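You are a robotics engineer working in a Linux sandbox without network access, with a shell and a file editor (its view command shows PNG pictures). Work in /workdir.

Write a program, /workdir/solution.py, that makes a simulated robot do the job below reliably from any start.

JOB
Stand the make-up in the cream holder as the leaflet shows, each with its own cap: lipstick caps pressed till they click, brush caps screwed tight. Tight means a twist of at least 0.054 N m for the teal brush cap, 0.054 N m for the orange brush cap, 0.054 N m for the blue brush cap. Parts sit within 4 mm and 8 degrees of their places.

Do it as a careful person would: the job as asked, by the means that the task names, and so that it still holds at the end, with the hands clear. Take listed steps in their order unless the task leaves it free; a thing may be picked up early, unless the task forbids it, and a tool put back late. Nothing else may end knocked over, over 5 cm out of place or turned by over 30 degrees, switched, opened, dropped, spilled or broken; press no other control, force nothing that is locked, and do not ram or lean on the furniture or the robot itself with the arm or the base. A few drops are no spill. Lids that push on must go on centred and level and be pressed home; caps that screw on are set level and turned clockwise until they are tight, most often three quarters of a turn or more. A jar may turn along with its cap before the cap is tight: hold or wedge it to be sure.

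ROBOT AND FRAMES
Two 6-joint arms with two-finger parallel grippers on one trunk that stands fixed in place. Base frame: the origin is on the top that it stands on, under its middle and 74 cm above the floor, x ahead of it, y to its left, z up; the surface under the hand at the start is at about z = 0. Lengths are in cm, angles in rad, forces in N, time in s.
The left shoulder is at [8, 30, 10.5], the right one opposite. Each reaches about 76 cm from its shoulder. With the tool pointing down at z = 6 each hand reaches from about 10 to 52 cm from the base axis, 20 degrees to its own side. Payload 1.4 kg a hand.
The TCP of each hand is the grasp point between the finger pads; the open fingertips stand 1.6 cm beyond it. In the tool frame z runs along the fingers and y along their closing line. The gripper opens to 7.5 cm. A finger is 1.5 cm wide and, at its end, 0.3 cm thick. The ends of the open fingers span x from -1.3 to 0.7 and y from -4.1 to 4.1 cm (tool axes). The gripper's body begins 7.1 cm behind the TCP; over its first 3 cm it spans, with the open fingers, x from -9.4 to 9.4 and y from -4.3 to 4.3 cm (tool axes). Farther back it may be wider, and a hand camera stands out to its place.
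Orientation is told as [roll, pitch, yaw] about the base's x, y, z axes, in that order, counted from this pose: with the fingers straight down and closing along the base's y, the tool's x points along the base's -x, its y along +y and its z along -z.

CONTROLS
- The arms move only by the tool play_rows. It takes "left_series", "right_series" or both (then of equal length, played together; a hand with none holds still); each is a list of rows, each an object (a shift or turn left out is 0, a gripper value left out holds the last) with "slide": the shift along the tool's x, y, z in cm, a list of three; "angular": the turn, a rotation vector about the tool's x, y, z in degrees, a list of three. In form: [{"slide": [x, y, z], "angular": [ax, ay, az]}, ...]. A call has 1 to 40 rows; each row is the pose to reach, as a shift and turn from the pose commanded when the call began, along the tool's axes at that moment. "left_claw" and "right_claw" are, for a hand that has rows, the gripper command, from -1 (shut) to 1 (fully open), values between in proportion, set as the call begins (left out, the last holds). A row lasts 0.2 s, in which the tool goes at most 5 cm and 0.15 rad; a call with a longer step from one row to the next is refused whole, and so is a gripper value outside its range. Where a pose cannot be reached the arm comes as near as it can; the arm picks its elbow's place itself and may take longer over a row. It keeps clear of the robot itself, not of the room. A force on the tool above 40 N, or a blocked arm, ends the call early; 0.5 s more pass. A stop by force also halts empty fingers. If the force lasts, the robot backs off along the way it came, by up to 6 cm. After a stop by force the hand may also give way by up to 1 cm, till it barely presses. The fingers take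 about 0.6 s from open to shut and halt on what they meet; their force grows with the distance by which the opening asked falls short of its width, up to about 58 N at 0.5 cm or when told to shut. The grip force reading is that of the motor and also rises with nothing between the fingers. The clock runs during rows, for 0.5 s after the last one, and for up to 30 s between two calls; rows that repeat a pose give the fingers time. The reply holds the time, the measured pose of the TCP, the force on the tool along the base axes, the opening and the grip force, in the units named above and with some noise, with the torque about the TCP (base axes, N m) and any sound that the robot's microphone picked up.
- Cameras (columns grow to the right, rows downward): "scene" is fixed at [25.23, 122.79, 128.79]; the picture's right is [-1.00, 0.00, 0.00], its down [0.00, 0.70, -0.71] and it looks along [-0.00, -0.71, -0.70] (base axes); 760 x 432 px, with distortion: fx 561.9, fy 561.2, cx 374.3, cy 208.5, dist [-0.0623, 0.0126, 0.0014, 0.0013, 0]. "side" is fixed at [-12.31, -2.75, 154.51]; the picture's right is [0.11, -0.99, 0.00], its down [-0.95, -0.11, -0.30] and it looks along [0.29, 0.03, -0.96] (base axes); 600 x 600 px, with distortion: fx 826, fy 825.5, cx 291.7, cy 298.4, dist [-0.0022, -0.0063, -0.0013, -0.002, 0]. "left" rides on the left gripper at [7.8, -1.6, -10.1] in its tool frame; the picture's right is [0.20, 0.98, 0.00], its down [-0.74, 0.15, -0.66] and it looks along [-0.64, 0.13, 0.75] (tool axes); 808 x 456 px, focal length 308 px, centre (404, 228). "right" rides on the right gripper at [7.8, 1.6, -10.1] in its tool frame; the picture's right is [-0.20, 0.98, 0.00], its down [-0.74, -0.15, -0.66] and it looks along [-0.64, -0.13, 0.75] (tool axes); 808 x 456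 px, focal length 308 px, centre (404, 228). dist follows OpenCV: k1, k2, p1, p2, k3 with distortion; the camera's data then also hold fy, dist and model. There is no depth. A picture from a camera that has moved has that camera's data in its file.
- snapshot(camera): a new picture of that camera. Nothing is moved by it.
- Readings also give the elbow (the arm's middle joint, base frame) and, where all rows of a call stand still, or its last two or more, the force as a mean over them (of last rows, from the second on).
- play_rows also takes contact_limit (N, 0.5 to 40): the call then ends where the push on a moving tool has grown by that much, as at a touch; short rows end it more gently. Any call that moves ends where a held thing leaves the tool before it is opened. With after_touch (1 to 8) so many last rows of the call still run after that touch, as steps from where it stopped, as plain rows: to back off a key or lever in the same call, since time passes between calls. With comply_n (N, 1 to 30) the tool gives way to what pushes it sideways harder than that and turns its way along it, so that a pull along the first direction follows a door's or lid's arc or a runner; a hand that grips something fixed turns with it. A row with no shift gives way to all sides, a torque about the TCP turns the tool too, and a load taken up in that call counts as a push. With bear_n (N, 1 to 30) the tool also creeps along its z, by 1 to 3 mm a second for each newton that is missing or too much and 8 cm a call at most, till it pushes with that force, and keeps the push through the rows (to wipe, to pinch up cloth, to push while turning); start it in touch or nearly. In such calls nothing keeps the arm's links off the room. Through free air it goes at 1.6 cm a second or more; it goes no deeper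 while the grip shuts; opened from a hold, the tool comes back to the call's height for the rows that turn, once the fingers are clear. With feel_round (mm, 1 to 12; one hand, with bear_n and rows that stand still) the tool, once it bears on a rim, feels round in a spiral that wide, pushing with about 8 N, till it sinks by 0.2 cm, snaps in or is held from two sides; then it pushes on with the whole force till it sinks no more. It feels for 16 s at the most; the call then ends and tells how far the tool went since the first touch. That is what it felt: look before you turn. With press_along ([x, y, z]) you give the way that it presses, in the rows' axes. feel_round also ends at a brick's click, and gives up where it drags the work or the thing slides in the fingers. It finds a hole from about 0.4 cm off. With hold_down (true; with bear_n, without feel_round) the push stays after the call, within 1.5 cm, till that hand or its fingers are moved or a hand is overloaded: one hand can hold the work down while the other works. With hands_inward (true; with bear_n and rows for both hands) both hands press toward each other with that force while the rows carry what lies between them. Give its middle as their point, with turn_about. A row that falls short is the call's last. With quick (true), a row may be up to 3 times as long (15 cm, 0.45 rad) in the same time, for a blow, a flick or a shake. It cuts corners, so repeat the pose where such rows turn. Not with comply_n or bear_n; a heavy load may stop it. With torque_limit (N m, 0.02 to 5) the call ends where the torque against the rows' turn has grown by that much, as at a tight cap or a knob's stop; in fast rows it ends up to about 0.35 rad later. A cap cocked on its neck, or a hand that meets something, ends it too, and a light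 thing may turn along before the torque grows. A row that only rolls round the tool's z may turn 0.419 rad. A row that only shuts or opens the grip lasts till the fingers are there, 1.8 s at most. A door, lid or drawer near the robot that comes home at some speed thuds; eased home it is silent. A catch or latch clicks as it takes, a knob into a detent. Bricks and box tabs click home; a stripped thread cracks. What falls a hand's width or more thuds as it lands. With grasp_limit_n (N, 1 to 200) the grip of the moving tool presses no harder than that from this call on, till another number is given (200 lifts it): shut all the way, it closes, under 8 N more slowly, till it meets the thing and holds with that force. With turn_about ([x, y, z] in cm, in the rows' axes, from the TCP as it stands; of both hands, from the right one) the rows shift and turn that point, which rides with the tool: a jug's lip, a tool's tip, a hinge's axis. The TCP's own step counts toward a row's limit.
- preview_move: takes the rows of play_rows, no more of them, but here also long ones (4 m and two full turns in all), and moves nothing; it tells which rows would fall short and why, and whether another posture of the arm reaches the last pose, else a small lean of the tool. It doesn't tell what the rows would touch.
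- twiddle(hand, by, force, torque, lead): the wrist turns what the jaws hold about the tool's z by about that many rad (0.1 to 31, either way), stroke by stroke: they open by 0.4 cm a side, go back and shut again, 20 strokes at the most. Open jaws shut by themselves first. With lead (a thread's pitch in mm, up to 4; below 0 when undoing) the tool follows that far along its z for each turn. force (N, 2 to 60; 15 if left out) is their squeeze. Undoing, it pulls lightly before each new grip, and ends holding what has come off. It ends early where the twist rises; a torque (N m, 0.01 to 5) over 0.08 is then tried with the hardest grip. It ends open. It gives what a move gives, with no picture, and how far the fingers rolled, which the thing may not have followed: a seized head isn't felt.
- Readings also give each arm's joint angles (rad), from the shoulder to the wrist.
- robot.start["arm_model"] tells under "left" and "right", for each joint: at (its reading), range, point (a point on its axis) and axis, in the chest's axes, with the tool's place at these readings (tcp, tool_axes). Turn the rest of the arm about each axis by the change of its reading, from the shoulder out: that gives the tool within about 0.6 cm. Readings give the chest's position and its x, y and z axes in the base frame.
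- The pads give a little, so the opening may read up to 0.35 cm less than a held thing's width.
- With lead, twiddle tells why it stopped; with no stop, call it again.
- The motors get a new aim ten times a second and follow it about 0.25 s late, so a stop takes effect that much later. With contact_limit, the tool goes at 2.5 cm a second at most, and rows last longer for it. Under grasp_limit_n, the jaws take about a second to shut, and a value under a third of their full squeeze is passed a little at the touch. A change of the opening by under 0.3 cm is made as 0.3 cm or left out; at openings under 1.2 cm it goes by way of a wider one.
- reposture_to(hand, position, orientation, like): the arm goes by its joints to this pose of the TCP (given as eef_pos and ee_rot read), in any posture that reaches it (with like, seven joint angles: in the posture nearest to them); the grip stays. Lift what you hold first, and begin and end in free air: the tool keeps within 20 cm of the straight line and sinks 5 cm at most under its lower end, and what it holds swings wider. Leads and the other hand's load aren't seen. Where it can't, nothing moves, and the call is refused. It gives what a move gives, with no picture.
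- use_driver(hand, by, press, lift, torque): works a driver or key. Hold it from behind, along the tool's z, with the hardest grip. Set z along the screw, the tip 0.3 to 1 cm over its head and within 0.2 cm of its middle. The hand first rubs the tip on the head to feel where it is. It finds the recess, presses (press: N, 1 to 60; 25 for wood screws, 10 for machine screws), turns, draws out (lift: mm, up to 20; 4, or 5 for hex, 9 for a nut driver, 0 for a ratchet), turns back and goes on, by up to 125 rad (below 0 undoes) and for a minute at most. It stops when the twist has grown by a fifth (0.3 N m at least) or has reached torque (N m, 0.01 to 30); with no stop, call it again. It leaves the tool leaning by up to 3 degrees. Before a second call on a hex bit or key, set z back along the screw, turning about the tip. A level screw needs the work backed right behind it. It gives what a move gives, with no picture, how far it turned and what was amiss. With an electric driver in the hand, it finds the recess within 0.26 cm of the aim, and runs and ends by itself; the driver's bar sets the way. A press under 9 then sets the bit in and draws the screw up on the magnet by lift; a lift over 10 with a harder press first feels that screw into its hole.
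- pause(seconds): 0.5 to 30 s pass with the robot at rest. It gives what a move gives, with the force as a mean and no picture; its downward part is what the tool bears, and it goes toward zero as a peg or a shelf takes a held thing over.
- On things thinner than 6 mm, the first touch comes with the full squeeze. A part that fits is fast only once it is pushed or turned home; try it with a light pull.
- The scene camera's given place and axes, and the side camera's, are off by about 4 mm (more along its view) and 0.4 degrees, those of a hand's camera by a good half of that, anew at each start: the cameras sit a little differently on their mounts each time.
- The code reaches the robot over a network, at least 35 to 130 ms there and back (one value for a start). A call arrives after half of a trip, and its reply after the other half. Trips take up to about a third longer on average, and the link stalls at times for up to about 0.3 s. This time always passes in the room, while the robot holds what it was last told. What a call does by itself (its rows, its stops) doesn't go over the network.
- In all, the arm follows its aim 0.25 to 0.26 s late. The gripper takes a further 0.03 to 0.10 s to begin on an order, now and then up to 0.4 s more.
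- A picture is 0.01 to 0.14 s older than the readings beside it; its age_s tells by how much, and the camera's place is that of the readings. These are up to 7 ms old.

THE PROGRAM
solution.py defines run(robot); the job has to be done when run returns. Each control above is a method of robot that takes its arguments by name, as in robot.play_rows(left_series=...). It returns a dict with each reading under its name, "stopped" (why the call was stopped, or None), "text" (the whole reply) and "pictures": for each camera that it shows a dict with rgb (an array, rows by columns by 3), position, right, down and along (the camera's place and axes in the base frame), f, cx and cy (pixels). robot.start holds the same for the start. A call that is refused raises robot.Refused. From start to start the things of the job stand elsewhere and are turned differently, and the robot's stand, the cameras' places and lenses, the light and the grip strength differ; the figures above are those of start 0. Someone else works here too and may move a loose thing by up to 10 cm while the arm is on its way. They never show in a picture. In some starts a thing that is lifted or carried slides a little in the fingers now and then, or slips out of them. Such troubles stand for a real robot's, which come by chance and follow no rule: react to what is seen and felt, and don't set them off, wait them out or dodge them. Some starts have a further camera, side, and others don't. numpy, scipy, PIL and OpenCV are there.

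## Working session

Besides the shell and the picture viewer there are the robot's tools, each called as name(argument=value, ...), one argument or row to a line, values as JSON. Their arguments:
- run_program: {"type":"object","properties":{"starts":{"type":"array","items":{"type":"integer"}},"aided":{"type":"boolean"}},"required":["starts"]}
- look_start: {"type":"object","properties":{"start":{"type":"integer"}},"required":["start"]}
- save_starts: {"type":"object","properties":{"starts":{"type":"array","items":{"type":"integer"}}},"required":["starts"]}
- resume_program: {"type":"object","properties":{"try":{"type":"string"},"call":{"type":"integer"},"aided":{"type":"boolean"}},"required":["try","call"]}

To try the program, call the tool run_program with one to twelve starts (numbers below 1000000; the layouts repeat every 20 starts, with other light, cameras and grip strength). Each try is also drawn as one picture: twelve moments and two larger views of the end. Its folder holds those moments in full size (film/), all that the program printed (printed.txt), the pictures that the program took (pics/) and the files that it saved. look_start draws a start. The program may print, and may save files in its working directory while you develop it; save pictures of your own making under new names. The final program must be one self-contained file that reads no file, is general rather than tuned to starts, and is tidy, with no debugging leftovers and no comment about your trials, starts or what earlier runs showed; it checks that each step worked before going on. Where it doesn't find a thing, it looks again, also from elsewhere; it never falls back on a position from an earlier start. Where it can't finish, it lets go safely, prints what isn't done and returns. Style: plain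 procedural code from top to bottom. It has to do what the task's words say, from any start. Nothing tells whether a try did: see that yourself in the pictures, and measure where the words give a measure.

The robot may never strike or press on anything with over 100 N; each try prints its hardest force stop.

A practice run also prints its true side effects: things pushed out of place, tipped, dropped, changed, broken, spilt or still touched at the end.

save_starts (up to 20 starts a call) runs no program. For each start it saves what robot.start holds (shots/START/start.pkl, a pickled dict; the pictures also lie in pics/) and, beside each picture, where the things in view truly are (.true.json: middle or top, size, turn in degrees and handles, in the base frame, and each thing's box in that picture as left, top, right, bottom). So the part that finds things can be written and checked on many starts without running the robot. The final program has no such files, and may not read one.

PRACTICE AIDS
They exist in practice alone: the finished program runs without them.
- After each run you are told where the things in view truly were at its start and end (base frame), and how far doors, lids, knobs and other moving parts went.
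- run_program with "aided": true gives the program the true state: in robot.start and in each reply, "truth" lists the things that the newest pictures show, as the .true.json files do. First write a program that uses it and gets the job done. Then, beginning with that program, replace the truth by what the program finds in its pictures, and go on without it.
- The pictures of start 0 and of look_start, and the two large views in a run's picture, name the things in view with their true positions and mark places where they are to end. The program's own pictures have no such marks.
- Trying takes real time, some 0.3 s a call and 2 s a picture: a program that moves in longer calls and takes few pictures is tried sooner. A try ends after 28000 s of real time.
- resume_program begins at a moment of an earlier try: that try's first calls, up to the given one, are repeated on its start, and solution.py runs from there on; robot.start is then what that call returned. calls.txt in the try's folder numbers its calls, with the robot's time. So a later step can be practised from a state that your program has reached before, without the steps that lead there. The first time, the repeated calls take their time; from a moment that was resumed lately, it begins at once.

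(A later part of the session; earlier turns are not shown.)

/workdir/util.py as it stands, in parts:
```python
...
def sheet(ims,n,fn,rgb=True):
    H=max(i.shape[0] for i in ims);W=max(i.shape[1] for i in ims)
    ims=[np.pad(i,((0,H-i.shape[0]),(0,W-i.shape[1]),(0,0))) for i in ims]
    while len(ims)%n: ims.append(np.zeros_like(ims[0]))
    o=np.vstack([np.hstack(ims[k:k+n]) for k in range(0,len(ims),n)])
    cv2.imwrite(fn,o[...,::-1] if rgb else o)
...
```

View /workdir/v/end27.png

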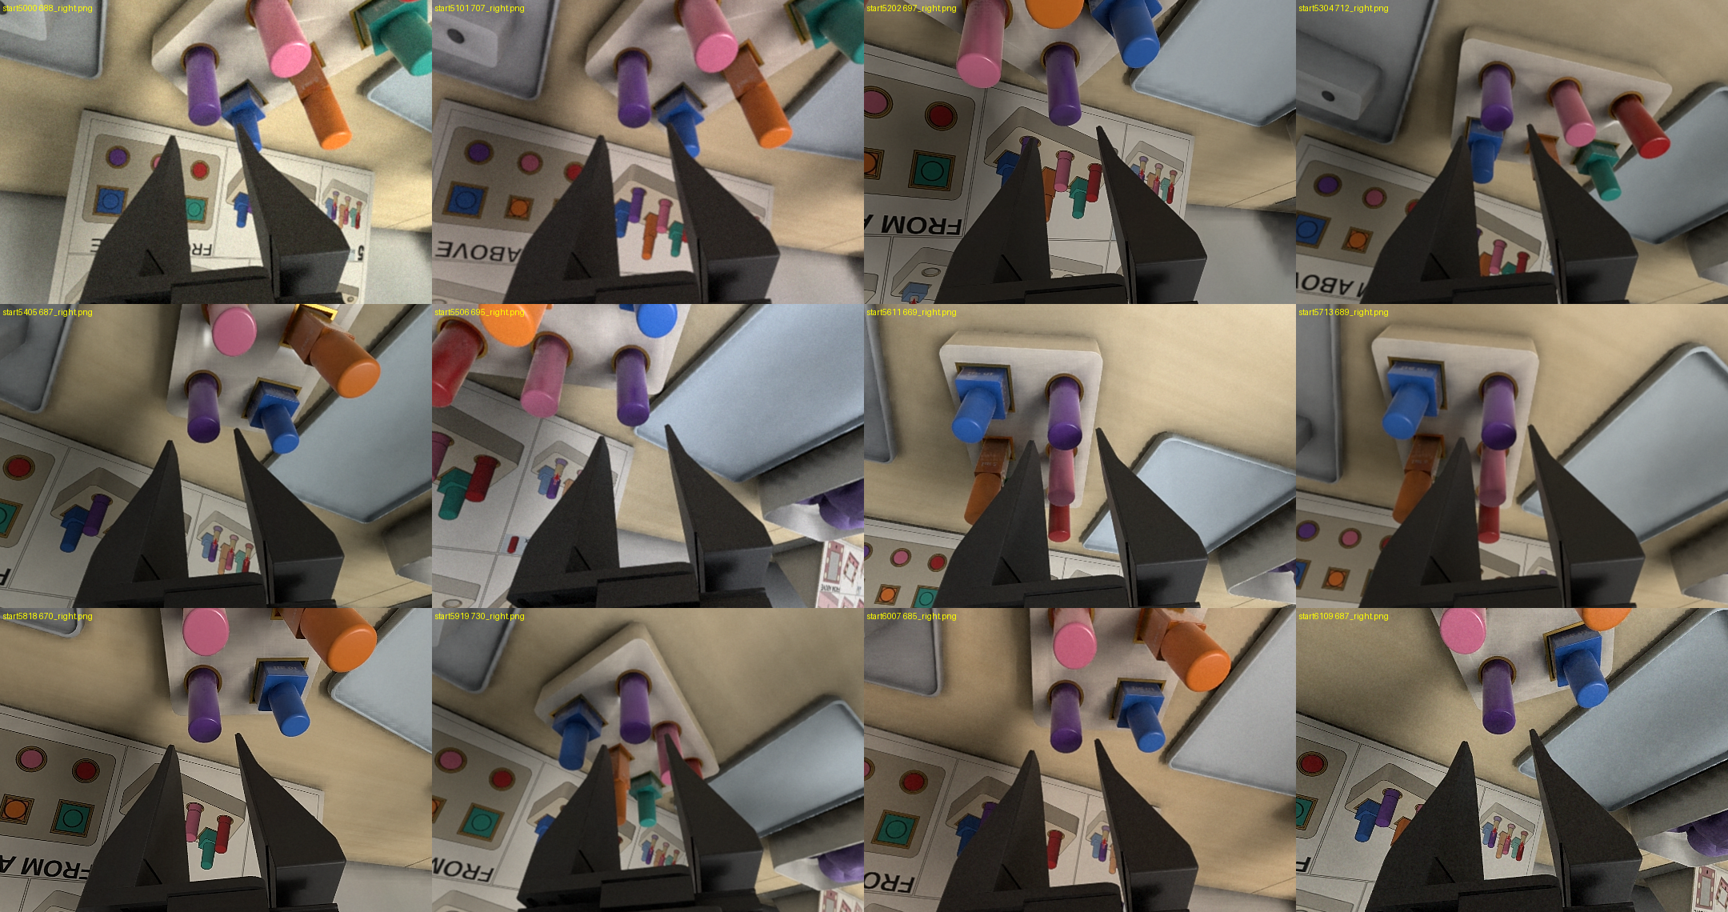

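run_program(
  starts=[7003,7108,7210,7312,7414,7515,7616,7717],
)

```text
start 7003: the program ran to its end; ended at 1028 s after 613 calls; force stops 0; side effects: none; picture: runs/028_start7003/film.png
truly, at the start (base frame, cm): cream make-up holder middle [37.4, -7.2, 1.5], turned 88.0 degrees; red lipstick middle [34.2, 7.9, 3.6], turned -92.0 degrees; pink lipstick middle [34.5, 18.7, 3.6], turned -92.0 degrees; purple lipstick middle [34.3, 13.3, 3.6], turned -92.0 degrees; teal nail varnish middle [43.3, 13.0, 2.6], turned -102.0 degrees; orange lip gloss middle [43.2, 7.6, 3.7], turned -90.0 degrees; blue nail varnish middle [43.5, 18.4, 2.6], turned -78.0 degrees; red lipstick cap middle [25.4, -27.8, 2.5], turned 91.0 degrees; pink lipstick cap middle [25.5, -33.2, 2.5], turned 91.0 degrees; purple lipstick cap middle [25.3, -22.4, 2.5], turned 91.0 degrees; teal brush cap middle [34.5, -33.0, 5.7], turned 91.0 degrees; orange brush cap middle [34.3, -22.2, 4.6], turned 91.0 degrees; blue brush cap middle [34.4, -27.6, 5.7], turned 91.0 degrees; grey cap tray middle [29.9, -27.7, 2.5], turned -89.0 degrees; white laundry basket middle [34.3, 39.2, 3.0], turned 0.0 degrees; purple pyjama t-shirt middle [34.3, 41.1, 3.0], its own corners (two of the hem, then the upper outer ends) [[43.6, 34.9, 0.6], [28.0, 32.4, 0.6], [32.1, 35.3, 1.9], [41.9, 44.2, 0.5]], the middle of its top edge [26.7, 42.9, 0.5], 22% lying open
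truly, at the end (base frame, cm): cream make-up holder middle [37.4, -7.1, 1.5], turned 88.0 degrees; red lipstick middle [39.9, -12.6, 4.4], turned -104.0 degrees; pink lipstick middle [40.2, -7.2, 4.4], turned -86.0 degrees; purple lipstick middle [40.3, -1.8, 4.4], turned -104.0 degrees; teal nail varnish middle [34.6, -12.5, 3.4], turned 178.0 degrees; orange lip gloss middle [34.7, -7.1, 4.5], turned 176.0 degrees; blue nail varnish middle [34.9, -1.7, 3.4], turned 176.0 degrees; red lipstick cap middle [39.9, -12.6, 6.1], turned 113.0 degrees; pink lipstick cap middle [40.2, -7.2, 6.1], turned 133.0 degrees; purple lipstick cap middle [40.3, -1.8, 6.1], turned 111.0 degrees; teal brush cap middle [34.6, -12.5, 5.3], turned -53.0 degrees; orange brush cap middle [34.7, -7.1, 6.4], turned -68.0 degrees; blue brush cap middle [34.9, -1.7, 5.3], turned -50.0 degrees; purple pyjama t-shirt middle [34.3, 41.1, 3.0], its own corners (two of the hem, then the upper outer ends) [[43.6, 34.9, 0.6], [28.0, 32.4, 0.6], [32.1, 35.3, 1.9], [41.9, 44.2, 0.5]], the middle of its top edge [26.7, 42.9, 0.5], 22% lying open; white laundry basket middle [34.3, 39.2, 3.0], turned 0.0 degrees; grey cap tray middle [29.9, -27.7, 2.5], turned -89.0 degrees
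The orange bottle has been moved.
The red lipstick has been moved.
All done.

start 7108: the program ran to its end; ended at 1154 s after 699 calls; force stops 0; side effects: none; picture: runs/028_start7108/film.png
truly, at the start (base frame, cm): cream make-up holder middle [26.2, -12.2, 1.5], turned 99.0 degrees; red lipstick middle [28.5, 3.9, 3.6], turned -87.0 degrees; pink lipstick middle [27.8, 14.6, 3.6], turned -87.0 degrees; purple lipstick middle [28.1, 9.3, 3.6], turned -87.0 degrees; teal nail varnish middle [37.1, 9.8, 2.6], turned -97.0 degrees; orange lip gloss middle [37.4, 4.4, 3.7], turned -85.0 degrees; blue nail varnish middle [36.8, 15.2, 2.6], turned -73.0 degrees; red lipstick cap middle [24.8, -34.2, 2.5], turned 87.0 degrees; pink lipstick cap middle [24.5, -39.6, 2.5], turned 87.0 degrees; purple lipstick cap middle [25.1, -28.8, 2.5], turned 87.0 degrees; teal brush cap middle [33.5, -40.0, 5.7], turned 87.0 degrees; orange brush cap middle [34.1, -29.3, 4.6], turned 87.0 degrees; blue brush cap middle [33.8, -34.7, 5.7], turned 87.0 degrees; grey cap tray middle [29.3, -34.4, 2.5], turned -93.0 degrees; purple pyjama t-shirt middle [29.3, 36.1, 3.0], its own corners (two of the hem, then the upper outer ends) [[38.6, 29.9, 0.6], [23.0, 27.4, 0.6], [27.1, 30.3, 1.9], [36.9, 39.2, 0.5]], the middle of its top edge [21.7, 37.9, 0.5], 22% lying open; white laundry basket middle [29.3, 34.2, 3.0], turned 0.0 degrees
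truly, at the end (base frame, cm): cream make-up holder middle [26.2, -12.2, 1.5], turned 99.0 degrees; red lipstick middle [29.8, -17.1, 4.4], turned -103.0 degrees; pink lipstick middle [28.9, -11.7, 4.4], turned -128.0 degrees; purple lipstick middle [28.0, -6.4, 4.4], turned -102.0 degrees; teal nail varnish middle [24.5, -18.0, 3.4], turned -172.0 degrees; orange lip gloss middle [23.6, -12.6, 4.5], turned -172.0 degrees; blue nail varnish middle [22.8, -7.3, 3.4], turned -172.0 degrees; red lipstick cap middle [29.8, -17.1, 6.1], turned 128.0 degrees; pink lipstick cap middle [28.9, -11.7, 6.1], turned 154.0 degrees; purple lipstick cap middle [28.0, -6.4, 6.1], turned 130.0 degrees; teal brush cap middle [24.5, -18.0, 5.3], turned -40.0 degrees; orange brush cap middle [23.6, -12.6, 6.4], turned -51.0 degrees; blue brush cap middle [22.8, -7.3, 5.3], turned -46.0 degrees; purple pyjama t-shirt middle [29.3, 36.1, 3.0], its own corners (two of the hem, then the upper outer ends) [[38.6, 29.9, 0.6], [23.0, 27.4, 0.6], [27.1, 30.3, 1.9], [36.9, 39.2, 0.5]], the middle of its top edge [21.7, 37.9, 0.5], 22% lying open; white laundry basket middle [29.3, 34.2, 3.0], turned 0.0 degrees; grey cap tray middle [29.3, -34.4, 2.5], turned -93.0 degrees
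Trouble with the blue brush cap: it is not in its seat.
The blue brush cap has been moved.
Trouble with the blue brush cap: it is not in its seat.
The blue brush cap has been moved.
All done.

start 7210: the program ran to its end; ended at 1098 s after 652 calls; force stops 0; side effects: none; picture: runs/028_start7210/film.png
truly, at the start (base frame, cm): cream make-up holder middle [34.3, -2.9, 1.5], turned 160.0 degrees; red lipstick middle [27.9, 13.6, 3.6], turned -96.0 degrees; pink lipstick middle [28.9, 24.4, 3.6], turned -96.0 degrees; purple lipstick middle [28.4, 19.0, 3.6], turned -96.0 degrees; teal nail varnish middle [37.4, 18.2, 2.6], turned -106.0 degrees; orange lip gloss middle [36.9, 12.8, 3.7], turned -94.0 degrees; blue nail varnish middle [37.9, 23.5, 2.6], turned -82.0 degrees; red lipstick cap middle [27.9, -24.2, 2.5], turned 97.0 degrees; pink lipstick cap middle [28.6, -29.5, 2.5], turned 97.0 degrees; purple lipstick cap middle [27.3, -18.8, 2.5], turned 97.0 degrees; teal brush cap middle [37.5, -28.5, 5.7], turned 97.0 degrees; orange brush cap middle [36.2, -17.7, 4.6], turned 97.0 degrees; blue brush cap middle [36.9, -23.1, 5.7], turned 97.0 degrees; grey cap tray middle [32.4, -23.6, 2.5], turned -83.0 degrees; blue make-up tray middle [32.9, 18.6, 0.7], turned -96.0 degrees; white laundry basket middle [29.3, 44.2, 3.0], turned 0.0 degrees
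truly, at the end (base frame, cm): cream make-up holder middle [34.3, -2.8, 1.5], turned 159.0 degrees; red lipstick middle [40.4, -2.1, 4.4], turned -103.0 degrees; pink lipstick middle [35.4, -0.2, 4.4], turned -115.0 degrees; purple lipstick middle [30.3, 1.7, 4.4], turned -117.0 degrees; teal nail varnish middle [38.4, -7.2, 3.4], turned -111.0 degrees; orange lip gloss middle [33.4, -5.3, 4.5], turned -114.0 degrees; blue nail varnish middle [28.4, -3.4, 3.4], turned -112.0 degrees; red lipstick cap middle [40.4, -2.1, 6.1], turned 119.0 degrees; pink lipstick cap middle [35.4, -0.2, 6.1], turned 141.0 degrees; purple lipstick cap middle [30.3, 1.7, 6.1], turned 124.0 degrees; teal brush cap middle [38.4, -7.2, 5.3], turned -51.0 degrees; orange brush cap middle [33.4, -5.3, 6.4], turned -66.0 degrees; blue brush cap middle [28.4, -3.4, 5.3], turned -48.0 degrees; purple pyjama t-shirt middle [29.3, 46.1, 3.0], its own corners (two of the hem, then the upper outer ends) [[38.6, 39.9, 0.6], [23.0, 37.4, 0.6], [27.1, 40.3, 1.9], [36.9, 49.2, 0.5]], the middle of its top edge [21.7, 47.9, 0.5], 22% lying open; white laundry basket middle [29.3, 44.2, 3.0], turned 0.0 degrees; folded pink t-shirt middle [27.8, -48.1, 3.1], turned -89.0 degrees
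All done.

start 7312: the program ran to its end; ended at 1069 s after 626 calls; force stops 0; side effects: none; picture: runs/028_start7312/film.png
truly, at the start (base frame, cm): cream make-up holder middle [37.4, -9.3, 1.5], turned -10.0 degrees; red lipstick middle [25.9, 6.8, 3.6], turned -92.0 degrees; pink lipstick middle [26.2, 17.5, 3.6], turned -92.0 degrees; purple lipstick middle [26.1, 12.2, 3.6], turned -92.0 degrees; teal nail varnish middle [35.1, 11.8, 2.6], turned -102.0 degrees; orange lip gloss middle [34.9, 6.5, 3.7], turned -90.0 degrees; blue nail varnish middle [35.2, 17.2, 2.6], turned -78.0 degrees; red lipstick cap middle [34.0, -28.6, 2.5], turned 86.0 degrees; pink lipstick cap middle [33.6, -34.0, 2.5], turned 86.0 degrees; purple lipstick cap middle [34.4, -23.2, 2.5], turned 86.0 degrees; teal brush cap middle [42.6, -34.7, 5.7], turned 86.0 degrees; orange brush cap middle [43.4, -23.9, 4.6], turned 86.0 degrees; blue brush cap middle [43.0, -29.3, 5.7], turned 86.0 degrees; grey cap tray middle [38.5, -28.9, 2.5], turned -94.0 degrees; white laundry basket middle [34.3, 39.2, 3.0], turned 0.0 degrees; purple pyjama t-shirt middle [34.3, 41.1, 3.0], its own corners (two of the hem, then the upper outer ends) [[43.6, 34.9, 0.6], [28.0, 32.4, 0.6], [32.1, 35.3, 1.9], [41.9, 44.2, 0.5]], the middle of its top edge [26.7, 42.9, 0.5], 22% lying open
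truly, at the end (base frame, cm): cream make-up holder middle [37.4, -9.3, 1.5], turned -10.0 degrees; red lipstick middle [31.7, -11.1, 4.4], turned -103.0 degrees; pink lipstick middle [36.9, -12.0, 4.4], turned -158.0 degrees; purple lipstick middle [42.3, -12.9, 4.4], turned -145.0 degrees; teal nail varnish middle [32.5, -5.8, 3.4], turned -101.0 degrees; orange lip gloss middle [37.9, -6.7, 4.5], turned -102.0 degrees; blue nail varnish middle [43.2, -7.6, 3.4], turned -100.0 degrees; red lipstick cap middle [31.7, -11.1, 6.1], turned 119.0 degrees; pink lipstick cap middle [36.9, -12.0, 6.1], turned 96.0 degrees; purple lipstick cap middle [42.3, -12.9, 6.1], turned 97.0 degrees; teal brush cap middle [32.5, -5.8, 5.3], turned -45.0 degrees; orange brush cap middle [37.9, -6.7, 6.4], turned -70.0 degrees; blue brush cap middle [43.2, -7.6, 5.3], turned -66.0 degrees; purple pyjama t-shirt middle [34.3, 41.1, 3.0], its own corners (two of the hem, then the upper outer ends) [[43.6, 34.9, 0.6], [28.0, 32.4, 0.6], [32.1, 35.3, 1.9], [41.9, 44.2, 0.5]], the middle of its top edge [26.7, 42.9, 0.5], 22% lying open; white laundry basket middle [34.3, 39.2, 3.0], turned 0.0 degrees; folded pink t-shirt middle [32.8, -53.1, 3.1], turned -89.0 degrees
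All done.

start 7414: the program ran to its end; ended at 1054 s after 619 calls; force stops 0; side effects: none; picture: runs/028_start7414/film.png
truly, at the start (base frame, cm): cream make-up holder middle [35.7, -2.7, 1.5], turned 155.0 degrees; red lipstick middle [26.7, 13.4, 3.6], turned -92.0 degrees; pink lipstick middle [27.0, 24.2, 3.6], turned -92.0 degrees; purple lipstick middle [26.9, 18.8, 3.6], turned -92.0 degrees; teal nail varnish middle [35.9, 18.5, 2.6], turned -102.0 degrees; orange lip gloss middle [35.7, 13.1, 3.7], turned -90.0 degrees; blue nail varnish middle [36.0, 23.9, 2.6], turned -78.0 degrees; red lipstick cap middle [24.6, -24.4, 2.5], turned 89.0 degrees; pink lipstick cap middle [24.5, -29.8, 2.5], turned 89.0 degrees; purple lipstick cap middle [24.6, -19.0, 2.5], turned 89.0 degrees; teal brush cap middle [33.5, -29.9, 5.7], turned 89.0 degrees; orange brush cap middle [33.6, -19.1, 4.6], turned 89.0 degrees; blue brush cap middle [33.6, -24.5, 5.7], turned 89.0 degrees; grey cap tray middle [29.1, -24.5, 2.5], turned -91.0 degrees; blue make-up tray middle [31.4, 18.7, 0.7], turned -92.0 degrees; white laundry basket middle [29.3, 44.2, 3.0], turned 0.0 degrees
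truly, at the end (base frame, cm): cream make-up holder middle [35.7, -2.6, 1.5], turned 155.0 degrees; red lipstick middle [41.7, -2.4, 4.4], turned -92.0 degrees; pink lipstick middle [36.9, -0.1, 4.4], turned -109.0 degrees; purple lipstick middle [32.0, 2.2, 4.4], turned -110.0 degrees; teal nail varnish middle [39.5, -7.3, 3.4], turned -116.0 degrees; orange lip gloss middle [34.6, -5.0, 4.5], turned -116.0 degrees; blue nail varnish middle [29.7, -2.8, 3.4], turned -115.0 degrees; red lipstick cap middle [41.7, -2.4, 6.1], turned 113.0 degrees; pink lipstick cap middle [36.9, -0.1, 6.1], turned 132.0 degrees; purple lipstick cap middle [32.0, 2.2, 6.1], turned 110.0 degrees; teal brush cap middle [39.5, -7.3, 5.3], turned -59.0 degrees; orange brush cap middle [34.6, -5.0, 6.4], turned -73.0 degrees; blue brush cap middle [29.7, -2.8, 5.3], turned -54.0 degrees; purple pyjama t-shirt middle [29.3, 46.1, 3.0], its own corners (two of the hem, then the upper outer ends) [[38.6, 39.9, 0.6], [23.0, 37.4, 0.6], [27.1, 40.3, 1.9], [36.9, 49.2, 0.5]], the middle of its top edge [21.7, 47.9, 0.5], 22% lying open; folded pink t-shirt middle [27.8, -48.1, 3.1], turned -89.0 degrees; white laundry basket middle [29.3, 44.2, 3.0], turned 0.0 degrees
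All done.

start 7515: the program ran to its end; ended at 1083 s after 609 calls; force stops 0; side effects: none; picture: runs/028_start7515/film.png
truly, at the start (base frame, cm): cream make-up holder middle [33.8, -2.1, 1.5], turned 141.0 degrees; red lipstick middle [27.2, 14.5, 3.6], turned -90.0 degrees; pink lipstick middle [27.1, 25.3, 3.6], turned -90.0 degrees; purple lipstick middle [27.2, 19.9, 3.6], turned -90.0 degrees; teal nail varnish middle [36.2, 20.0, 2.6], turned -100.0 degrees; orange lip gloss middle [36.2, 14.6, 3.7], turned -88.0 degrees; blue nail varnish middle [36.1, 25.4, 2.6], turned -76.0 degrees; red lipstick cap middle [26.9, -23.7, 2.5], turned 86.0 degrees; pink lipstick cap middle [26.5, -29.1, 2.5], turned 86.0 degrees; purple lipstick cap middle [27.2, -18.3, 2.5], turned 86.0 degrees; teal brush cap middle [35.5, -29.7, 5.7], turned 86.0 degrees; orange brush cap middle [36.2, -18.9, 4.6], turned 86.0 degrees; blue brush cap middle [35.8, -24.3, 5.7], turned 86.0 degrees; grey cap tray middle [31.3, -24.0, 2.5], turned -94.0 degrees; blue make-up tray middle [31.7, 20.0, 0.7], turned -90.0 degrees; white laundry basket middle [29.3, 44.2, 3.0], turned 0.0 degrees
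truly, at the end (base frame, cm): cream make-up holder middle [33.8, -2.1, 1.5], turned 140.0 degrees; red lipstick middle [39.8, -3.4, 4.4], turned -96.0 degrees; pink lipstick middle [35.6, 0.1, 4.4], turned -122.0 degrees; purple lipstick middle [31.4, 3.6, 4.4], turned -124.0 degrees; teal nail varnish middle [36.3, -7.5, 3.4], turned -131.0 degrees; orange lip gloss middle [32.1, -4.1, 4.5], turned -131.0 degrees; blue nail varnish middle [28.0, -0.6, 3.4], turned -132.0 degrees; red lipstick cap middle [39.8, -3.4, 6.1], turned 110.0 degrees; pink lipstick cap middle [35.6, 0.1, 6.1], turned 131.0 degrees; purple lipstick cap middle [31.4, 3.6, 6.1], turned 111.0 degrees; teal brush cap middle [36.3, -7.5, 5.3], turned -59.0 degrees; orange brush cap middle [32.1, -4.1, 6.4], turned -70.0 degrees; blue brush cap middle [28.0, -0.6, 5.3], turned -53.0 degrees; purple pyjama t-shirt middle [29.3, 46.1, 3.0], its own corners (two of the hem, then the upper outer ends) [[38.6, 39.9, 0.6], [23.0, 37.4, 0.6], [27.1, 40.3, 1.9], [36.9, 49.2, 0.5]], the middle of its top edge [21.7, 47.9, 0.5], 22% lying open; white laundry basket middle [29.3, 44.2, 3.0], turned 0.0 degrees; folded pink t-shirt middle [27.8, -48.1, 3.1], turned -89.0 degrees
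All done.

start 7616: the program ran to its end; ended at 1135 s after 637 calls; force stops 0; side effects: none; picture: runs/028_start7616/film.png
truly, at the start (base frame, cm): cream make-up holder middle [38.0, 2.7, 1.5], turned 30.0 degrees; red lipstick middle [33.6, 17.8, 3.6], turned -88.0 degrees; pink lipstick middle [33.1, 28.6, 3.6], turned -88.0 degrees; purple lipstick middle [33.4, 23.2, 3.6], turned -88.0 degrees; teal nail varnish middle [42.4, 23.6, 2.6], turned -98.0 degrees; orange lip gloss middle [42.6, 18.2, 3.7], turned -86.0 degrees; blue nail varnish middle [42.1, 29.0, 2.6], turned -74.0 degrees; red lipstick cap middle [29.2, -19.6, 2.5], turned 92.0 degrees; pink lipstick cap middle [29.4, -25.0, 2.5], turned 92.0 degrees; purple lipstick cap middle [29.0, -14.2, 2.5], turned 92.0 degrees; teal brush cap middle [38.4, -24.7, 5.7], turned 92.0 degrees; orange brush cap middle [38.0, -13.9, 4.6], turned 92.0 degrees; blue brush cap middle [38.2, -19.3, 5.7], turned 92.0 degrees; blue make-up tray middle [37.9, 23.4, 0.7], turned -88.0 degrees; grey cap tray middle [33.7, -19.5, 2.5], turned -88.0 degrees; folded pink t-shirt middle [32.8, -43.1, 3.1], turned -89.0 degrees
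truly, at the end (base frame, cm): cream make-up holder middle [38.0, 2.8, 1.5], turned 30.0 degrees; red lipstick middle [34.8, -2.3, 4.4], turned -112.0 degrees; pink lipstick middle [39.5, 0.4, 4.4], turned -126.0 degrees; purple lipstick middle [44.1, 3.1, 4.4], turned -110.0 degrees; teal nail varnish middle [32.1, 2.3, 3.4], turned -150.0 degrees; orange lip gloss middle [36.7, 5.0, 4.5], turned -151.0 degrees; blue nail varnish middle [41.4, 7.7, 3.4], turned -151.0 degrees; red lipstick cap middle [34.8, -2.3, 6.1], turned 84.0 degrees; pink lipstick cap middle [39.5, 0.4, 6.1], turned 122.0 degrees; purple lipstick cap middle [44.1, 3.1, 6.1], turned 98.0 degrees; teal brush cap middle [32.1, 2.3, 5.3], turned -48.0 degrees; orange brush cap middle [36.7, 5.0, 6.4], turned -68.0 degrees; blue brush cap middle [41.4, 7.7, 5.3], turned -60.0 degrees; folded pink t-shirt middle [32.8, -43.1, 3.1], turned -89.0 degrees; folded green t-shirt middle [33.6, -42.6, 1.0], turned -91.0 degrees; purple pyjama t-shirt middle [34.3, 51.1, 3.0], its own corners (two of the hem, then the upper outer ends) [[43.6, 44.9, 0.6], [28.0, 42.4, 0.6], [32.1, 45.3, 1.9], [41.9, 54.2, 0.5]], the middle of its top edge [26.7, 52.9, 0.5], 22% lying open
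The blue bottle has been moved.
Trouble with the blue bottle: the goal has moved.
The purple lipstick has been moved.
All done.

start 7717: the program ran to its end; ended at 1031 s after 600 calls; force stops 0; side effects: none; picture: runs/028_start7717/film.png
truly, at the start (base frame, cm): cream make-up holder middle [26.3, -5.5, 1.5], turned 156.0 degrees; red lipstick middle [27.3, 9.3, 3.6], turned -90.0 degrees; pink lipstick middle [27.3, 20.1, 3.6], turned -90.0 degrees; purple lipstick middle [27.3, 14.7, 3.6], turned -90.0 degrees; teal nail varnish middle [36.3, 14.7, 2.6], turned -100.0 degrees; orange lip gloss middle [36.3, 9.3, 3.7], turned -88.0 degrees; blue nail varnish middle [36.3, 20.1, 2.6], turned -76.0 degrees; red lipstick cap middle [25.5, -28.7, 2.5], turned 99.0 degrees; pink lipstick cap middle [26.3, -34.0, 2.5], turned 99.0 degrees; purple lipstick cap middle [24.7, -23.3, 2.5], turned 99.0 degrees; teal brush cap middle [35.2, -32.7, 5.7], turned 99.0 degrees; orange brush cap middle [33.6, -22.0, 4.6], turned 99.0 degrees; blue brush cap middle [34.4, -27.4, 5.7], turned 99.0 degrees; grey cap tray middle [29.9, -28.0, 2.5], turned -81.0 degrees; white laundry basket middle [29.3, 39.2, 3.0], turned 0.0 degrees; purple pyjama t-shirt middle [29.3, 41.1, 3.0], its own corners (two of the hem, then the upper outer ends) [[38.6, 34.9, 0.6], [23.0, 32.4, 0.6], [27.1, 35.3, 1.9], [36.9, 44.2, 0.5]], the middle of its top edge [21.7, 42.9, 0.5], 22% lying open
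truly, at the end (base frame, cm): cream make-up holder middle [26.3, -5.5, 1.5], turned 156.0 degrees; red lipstick middle [32.4, -5.0, 4.4], turned -98.0 degrees; pink lipstick middle [27.4, -2.9, 4.4], turned -95.0 degrees; purple lipstick middle [22.5, -0.7, 4.4], turned -101.0 degrees; teal nail varnish middle [30.2, -10.0, 3.4], turned -115.0 degrees; orange lip gloss middle [25.3, -7.8, 4.5], turned -117.0 degrees; blue nail varnish middle [20.4, -5.7, 3.4], turned 156.0 degrees; red lipstick cap middle [32.4, -5.0, 6.1], turned 137.0 degrees; pink lipstick cap middle [27.4, -2.9, 6.1], turned 156.0 degrees; purple lipstick cap middle [22.5, -0.7, 6.1], turned 139.0 degrees; teal brush cap middle [30.2, -10.0, 5.3], turned -41.0 degrees; orange brush cap middle [25.3, -7.8, 6.4], turned -55.0 degrees; blue brush cap middle [20.4, -5.7, 5.3], turned -31.0 degrees; purple pyjama t-shirt middle [29.3, 41.1, 3.0], its own corners (two of the hem, then the upper outer ends) [[38.6, 34.9, 0.6], [23.0, 32.4, 0.6], [27.1, 35.3, 1.9], [36.9, 44.2, 0.5]], the middle of its top edge [21.7, 42.9, 0.5], 22% lying open; white laundry basket middle [29.3, 39.2, 3.0], turned 0.0 degrees; folded pink t-shirt middle [27.8, -53.1, 3.1], turned -89.0 degrees
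All done.
```

```bash
cd /workdir && cat cs.py && ls runs/028_start7108/pics/*.png | wc -l && ls runs/028_start7108/pics/*.png | sed 's/.*\///; s/.png//; s/_right/r/; s/_left/l/' | tr '\n' ' '; cat runs/028_start7108/printed.txt
```

```text
import sys,glob,cv2,numpy as np
from util import sheet
run=sys.argv[1]; ims=[]
for a in sys.argv[2:]:
    f=glob.glob(f'runs/{run}*/pics/{int(a):03d}_*.png')[0]
    im=cv2.imread(f)[:,:,::-1]; im=np.clip(im*(100/np.median(im)),0,255).astype('uint8'); im=cv2.resize(im,None,fx=.6,fy=.6,interpolation=cv2.INTER_AREA)
    cv2.putText(im,f.split('/')[-1],(5,20),0,.6,(255,255,0),1); ims.append(im)
sheet(ims,4,'v/a.png')
252
000l 000r 000_scene 000_side 002r 005r 007r 010r 012r 014r 018l 021l 023l 026l 028l 030l 033l 035l 037l 040l 042l 045l 047l 050l 052l 055l 057l 061l 064l 066l 069l 071l 074l 076l 079l 081l 084l 086l 089l 091l 093l 097l 100l 102l 104l 107l 109l 112l 114l 116l 119l 121l 123l 127l 131r 133r 135r 137r 139r 142r 144r 147r 149r 151r 153r 157r 159r 162r 164r 175r 178r 191r 194r 207r 210r 223r 225r 227r 241r 243r 254r 256r 258r 260r 263r 265r 267r 269r 271r 273r 275r 277r 280r 282r 284r 286r 288r 290r 293r 295r 298r 302r 304r 306r 308r 310r 313r 315r 317r 319r 321r 323r 325r 327r 330r 333r 337r 339r 341r 343r 345r 347r 349r 351r 354r 356r 358r 360r 362r 364r 367r 369r 372r 374r 384r 387r 399r 412r 414r 427r 429r 442r 452r 455r 457r 459r 461r 463r 465r 467r 469r 471r 473r 475r 477r 480r 483r 485r 487r 497r 510r 512r 525r 527r 539r 552r 554r 564r 568l 570l 572l 574l 576l 578l 580l 582l 584l 586l 588l 590l 593l 595l 597l 600l 602l 604l 606l 608l 610l 612l 614l 616l 619l 621l 623l 625l 627l 629l 632l 634l 636l 638l 640l 642l 644l 646l 649l 652r 654r 656r 658r 660r 662r 664r 667r 669r 671r 673r 681r 683r 685r 687r 689r 691r 693r 695r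 697r 699r 701r 703r 706r 708r 710r 717r 719r 721r 723r 725r 727r 729r 731r 733r 735r 737r 739r 741r 743r 745r 747r 750r 752r 758r Trouble with the blue brush cap: it is not in its seat.
The blue brush cap has been moved.
Trouble with the blue brush cap: it is not in its seat.
The blue brush cap has been moved.
All done.
```

```bash
cd /workdir && python cs.py 028_start7108 275 277 280 282 284 286 288 290 293 295 298 310 313 315 319 323 325 327 330 333 349 351 354 356
```

```text
(no output)
```

View /workdir/v/a.png

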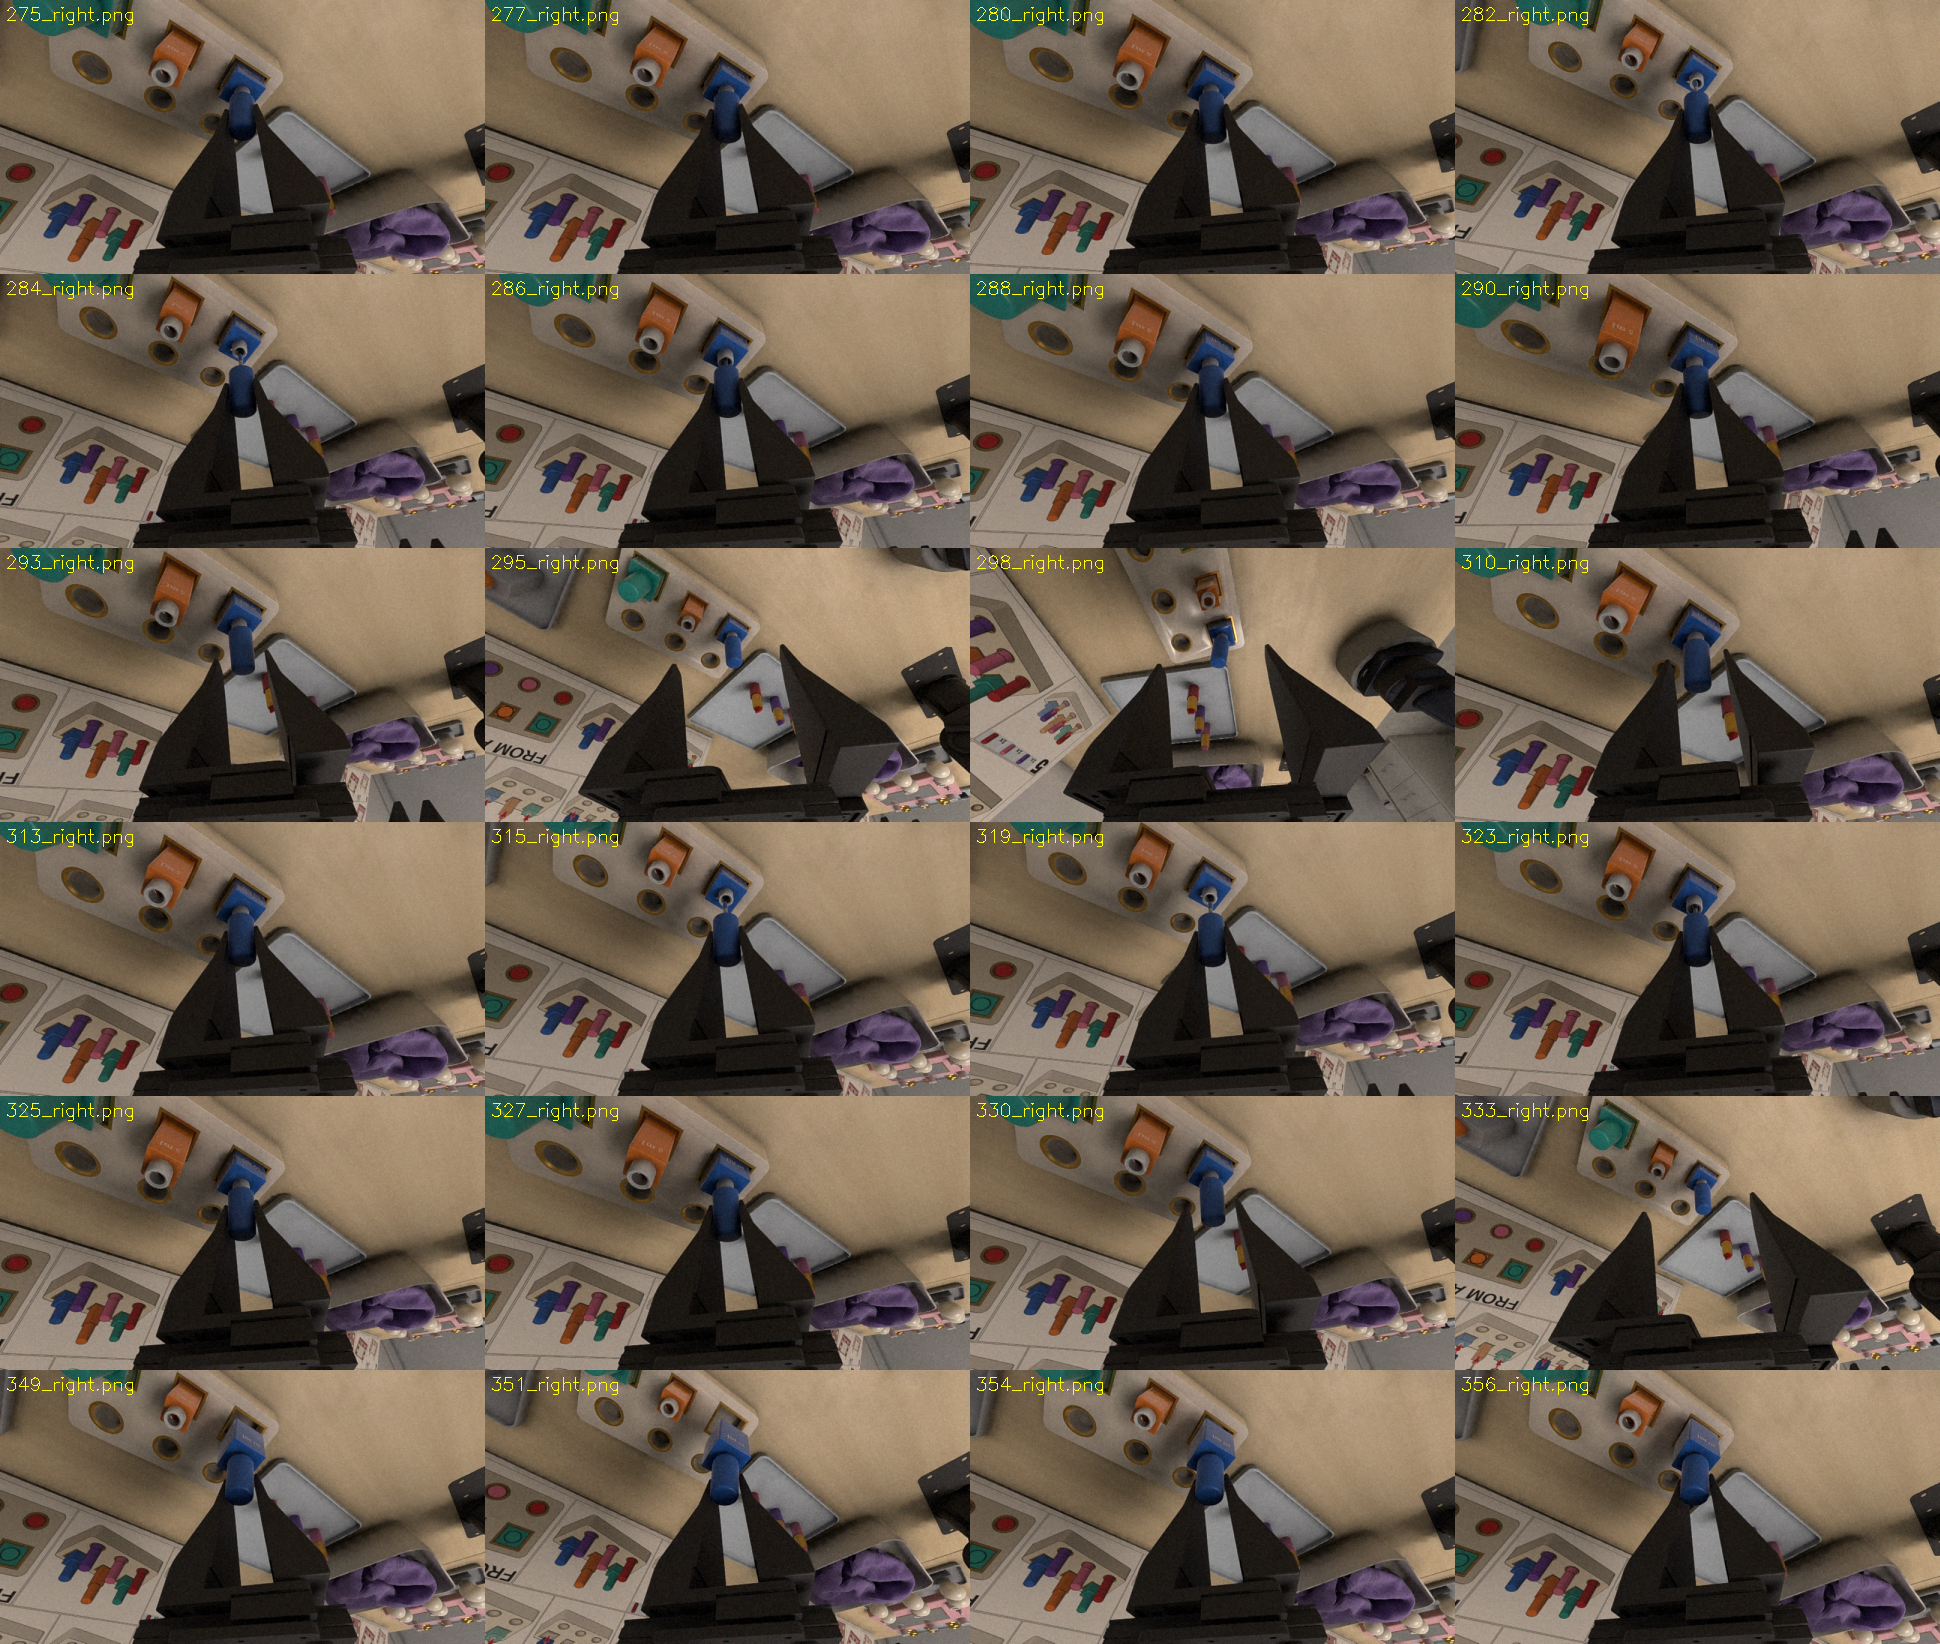

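```bash
cd /workdir && cat > cz.py <<'E'
import sys,glob,cv2,numpy as np
from util import sheet
run=sys.argv[1]; ims=[]
for a in sys.argv[2:]:
    f=glob.glob(f'runs/{run}*/pics/{int(a):03d}_*.png')[0]
    im=cv2.imread(f)[:,:,::-1]; im=np.clip(im*(130/np.median(im)),0,255).astype('uint8')[60:260,335:475]; im=cv2.resize(im,None,fx=2,fy=2,interpolation=cv2.INTER_CUBIC)
    cv2.putText(im,f.split('/')[-1][:3],(5,20),0,.6,(255,255,0),1); ims.append(im)
sheet(ims,7,'v/a.png')
E
python cz.py 028_start7108 273 275 277 280 288 290 293 310 313 323 325 327 330 345 347 349 351 354 356 358 360 362 364 367 369 372 374 384; sed -n 300,340p runs/028_start7108/calls.txt | tr '\n' ';'
```

```text
300 474.0 s snapshot;301 477.6 s play_rows;302 477.6 s snapshot;303 480.1 s play_rows;304 480.2 s snapshot;305 482.3 s play_rows;306 482.3 s snapshot;307 484.6 s play_rows;308 484.7 s snapshot;309 487.0 s play_rows;310 487.1 s snapshot;311 490.6 s play_rows;312 490.6 s snapshot;313 494.1 s play_rows;314 494.1 s snapshot;315 496.6 s play_rows;316 496.6 s snapshot;317 498.9 s play_rows;318 498.9 s snapshot;319 501.5 s play_rows;320 501.6 s snapshot;321 503.0 s play_rows;322 504.8 s play_rows;323 504.8 s snapshot;324 509.5 s play_rows;325 509.6 s snapshot;326 513.0 s play_rows;327 513.1 s snapshot;328 515.5 s play_rows;329 515.5 s snapshot;330 517.9 s play_rows;331 519.8 s play_rows;332 521.8 s play_rows;333 523.8 s play_rows;334 525.7 s play_rows;335 528.1 s play_rows;336 530.4 s play_rows;337 532.8 s play_rows;338 537.8 s play_rows;339 537.8 s snapshot;340 541.3 s play_rows;
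```

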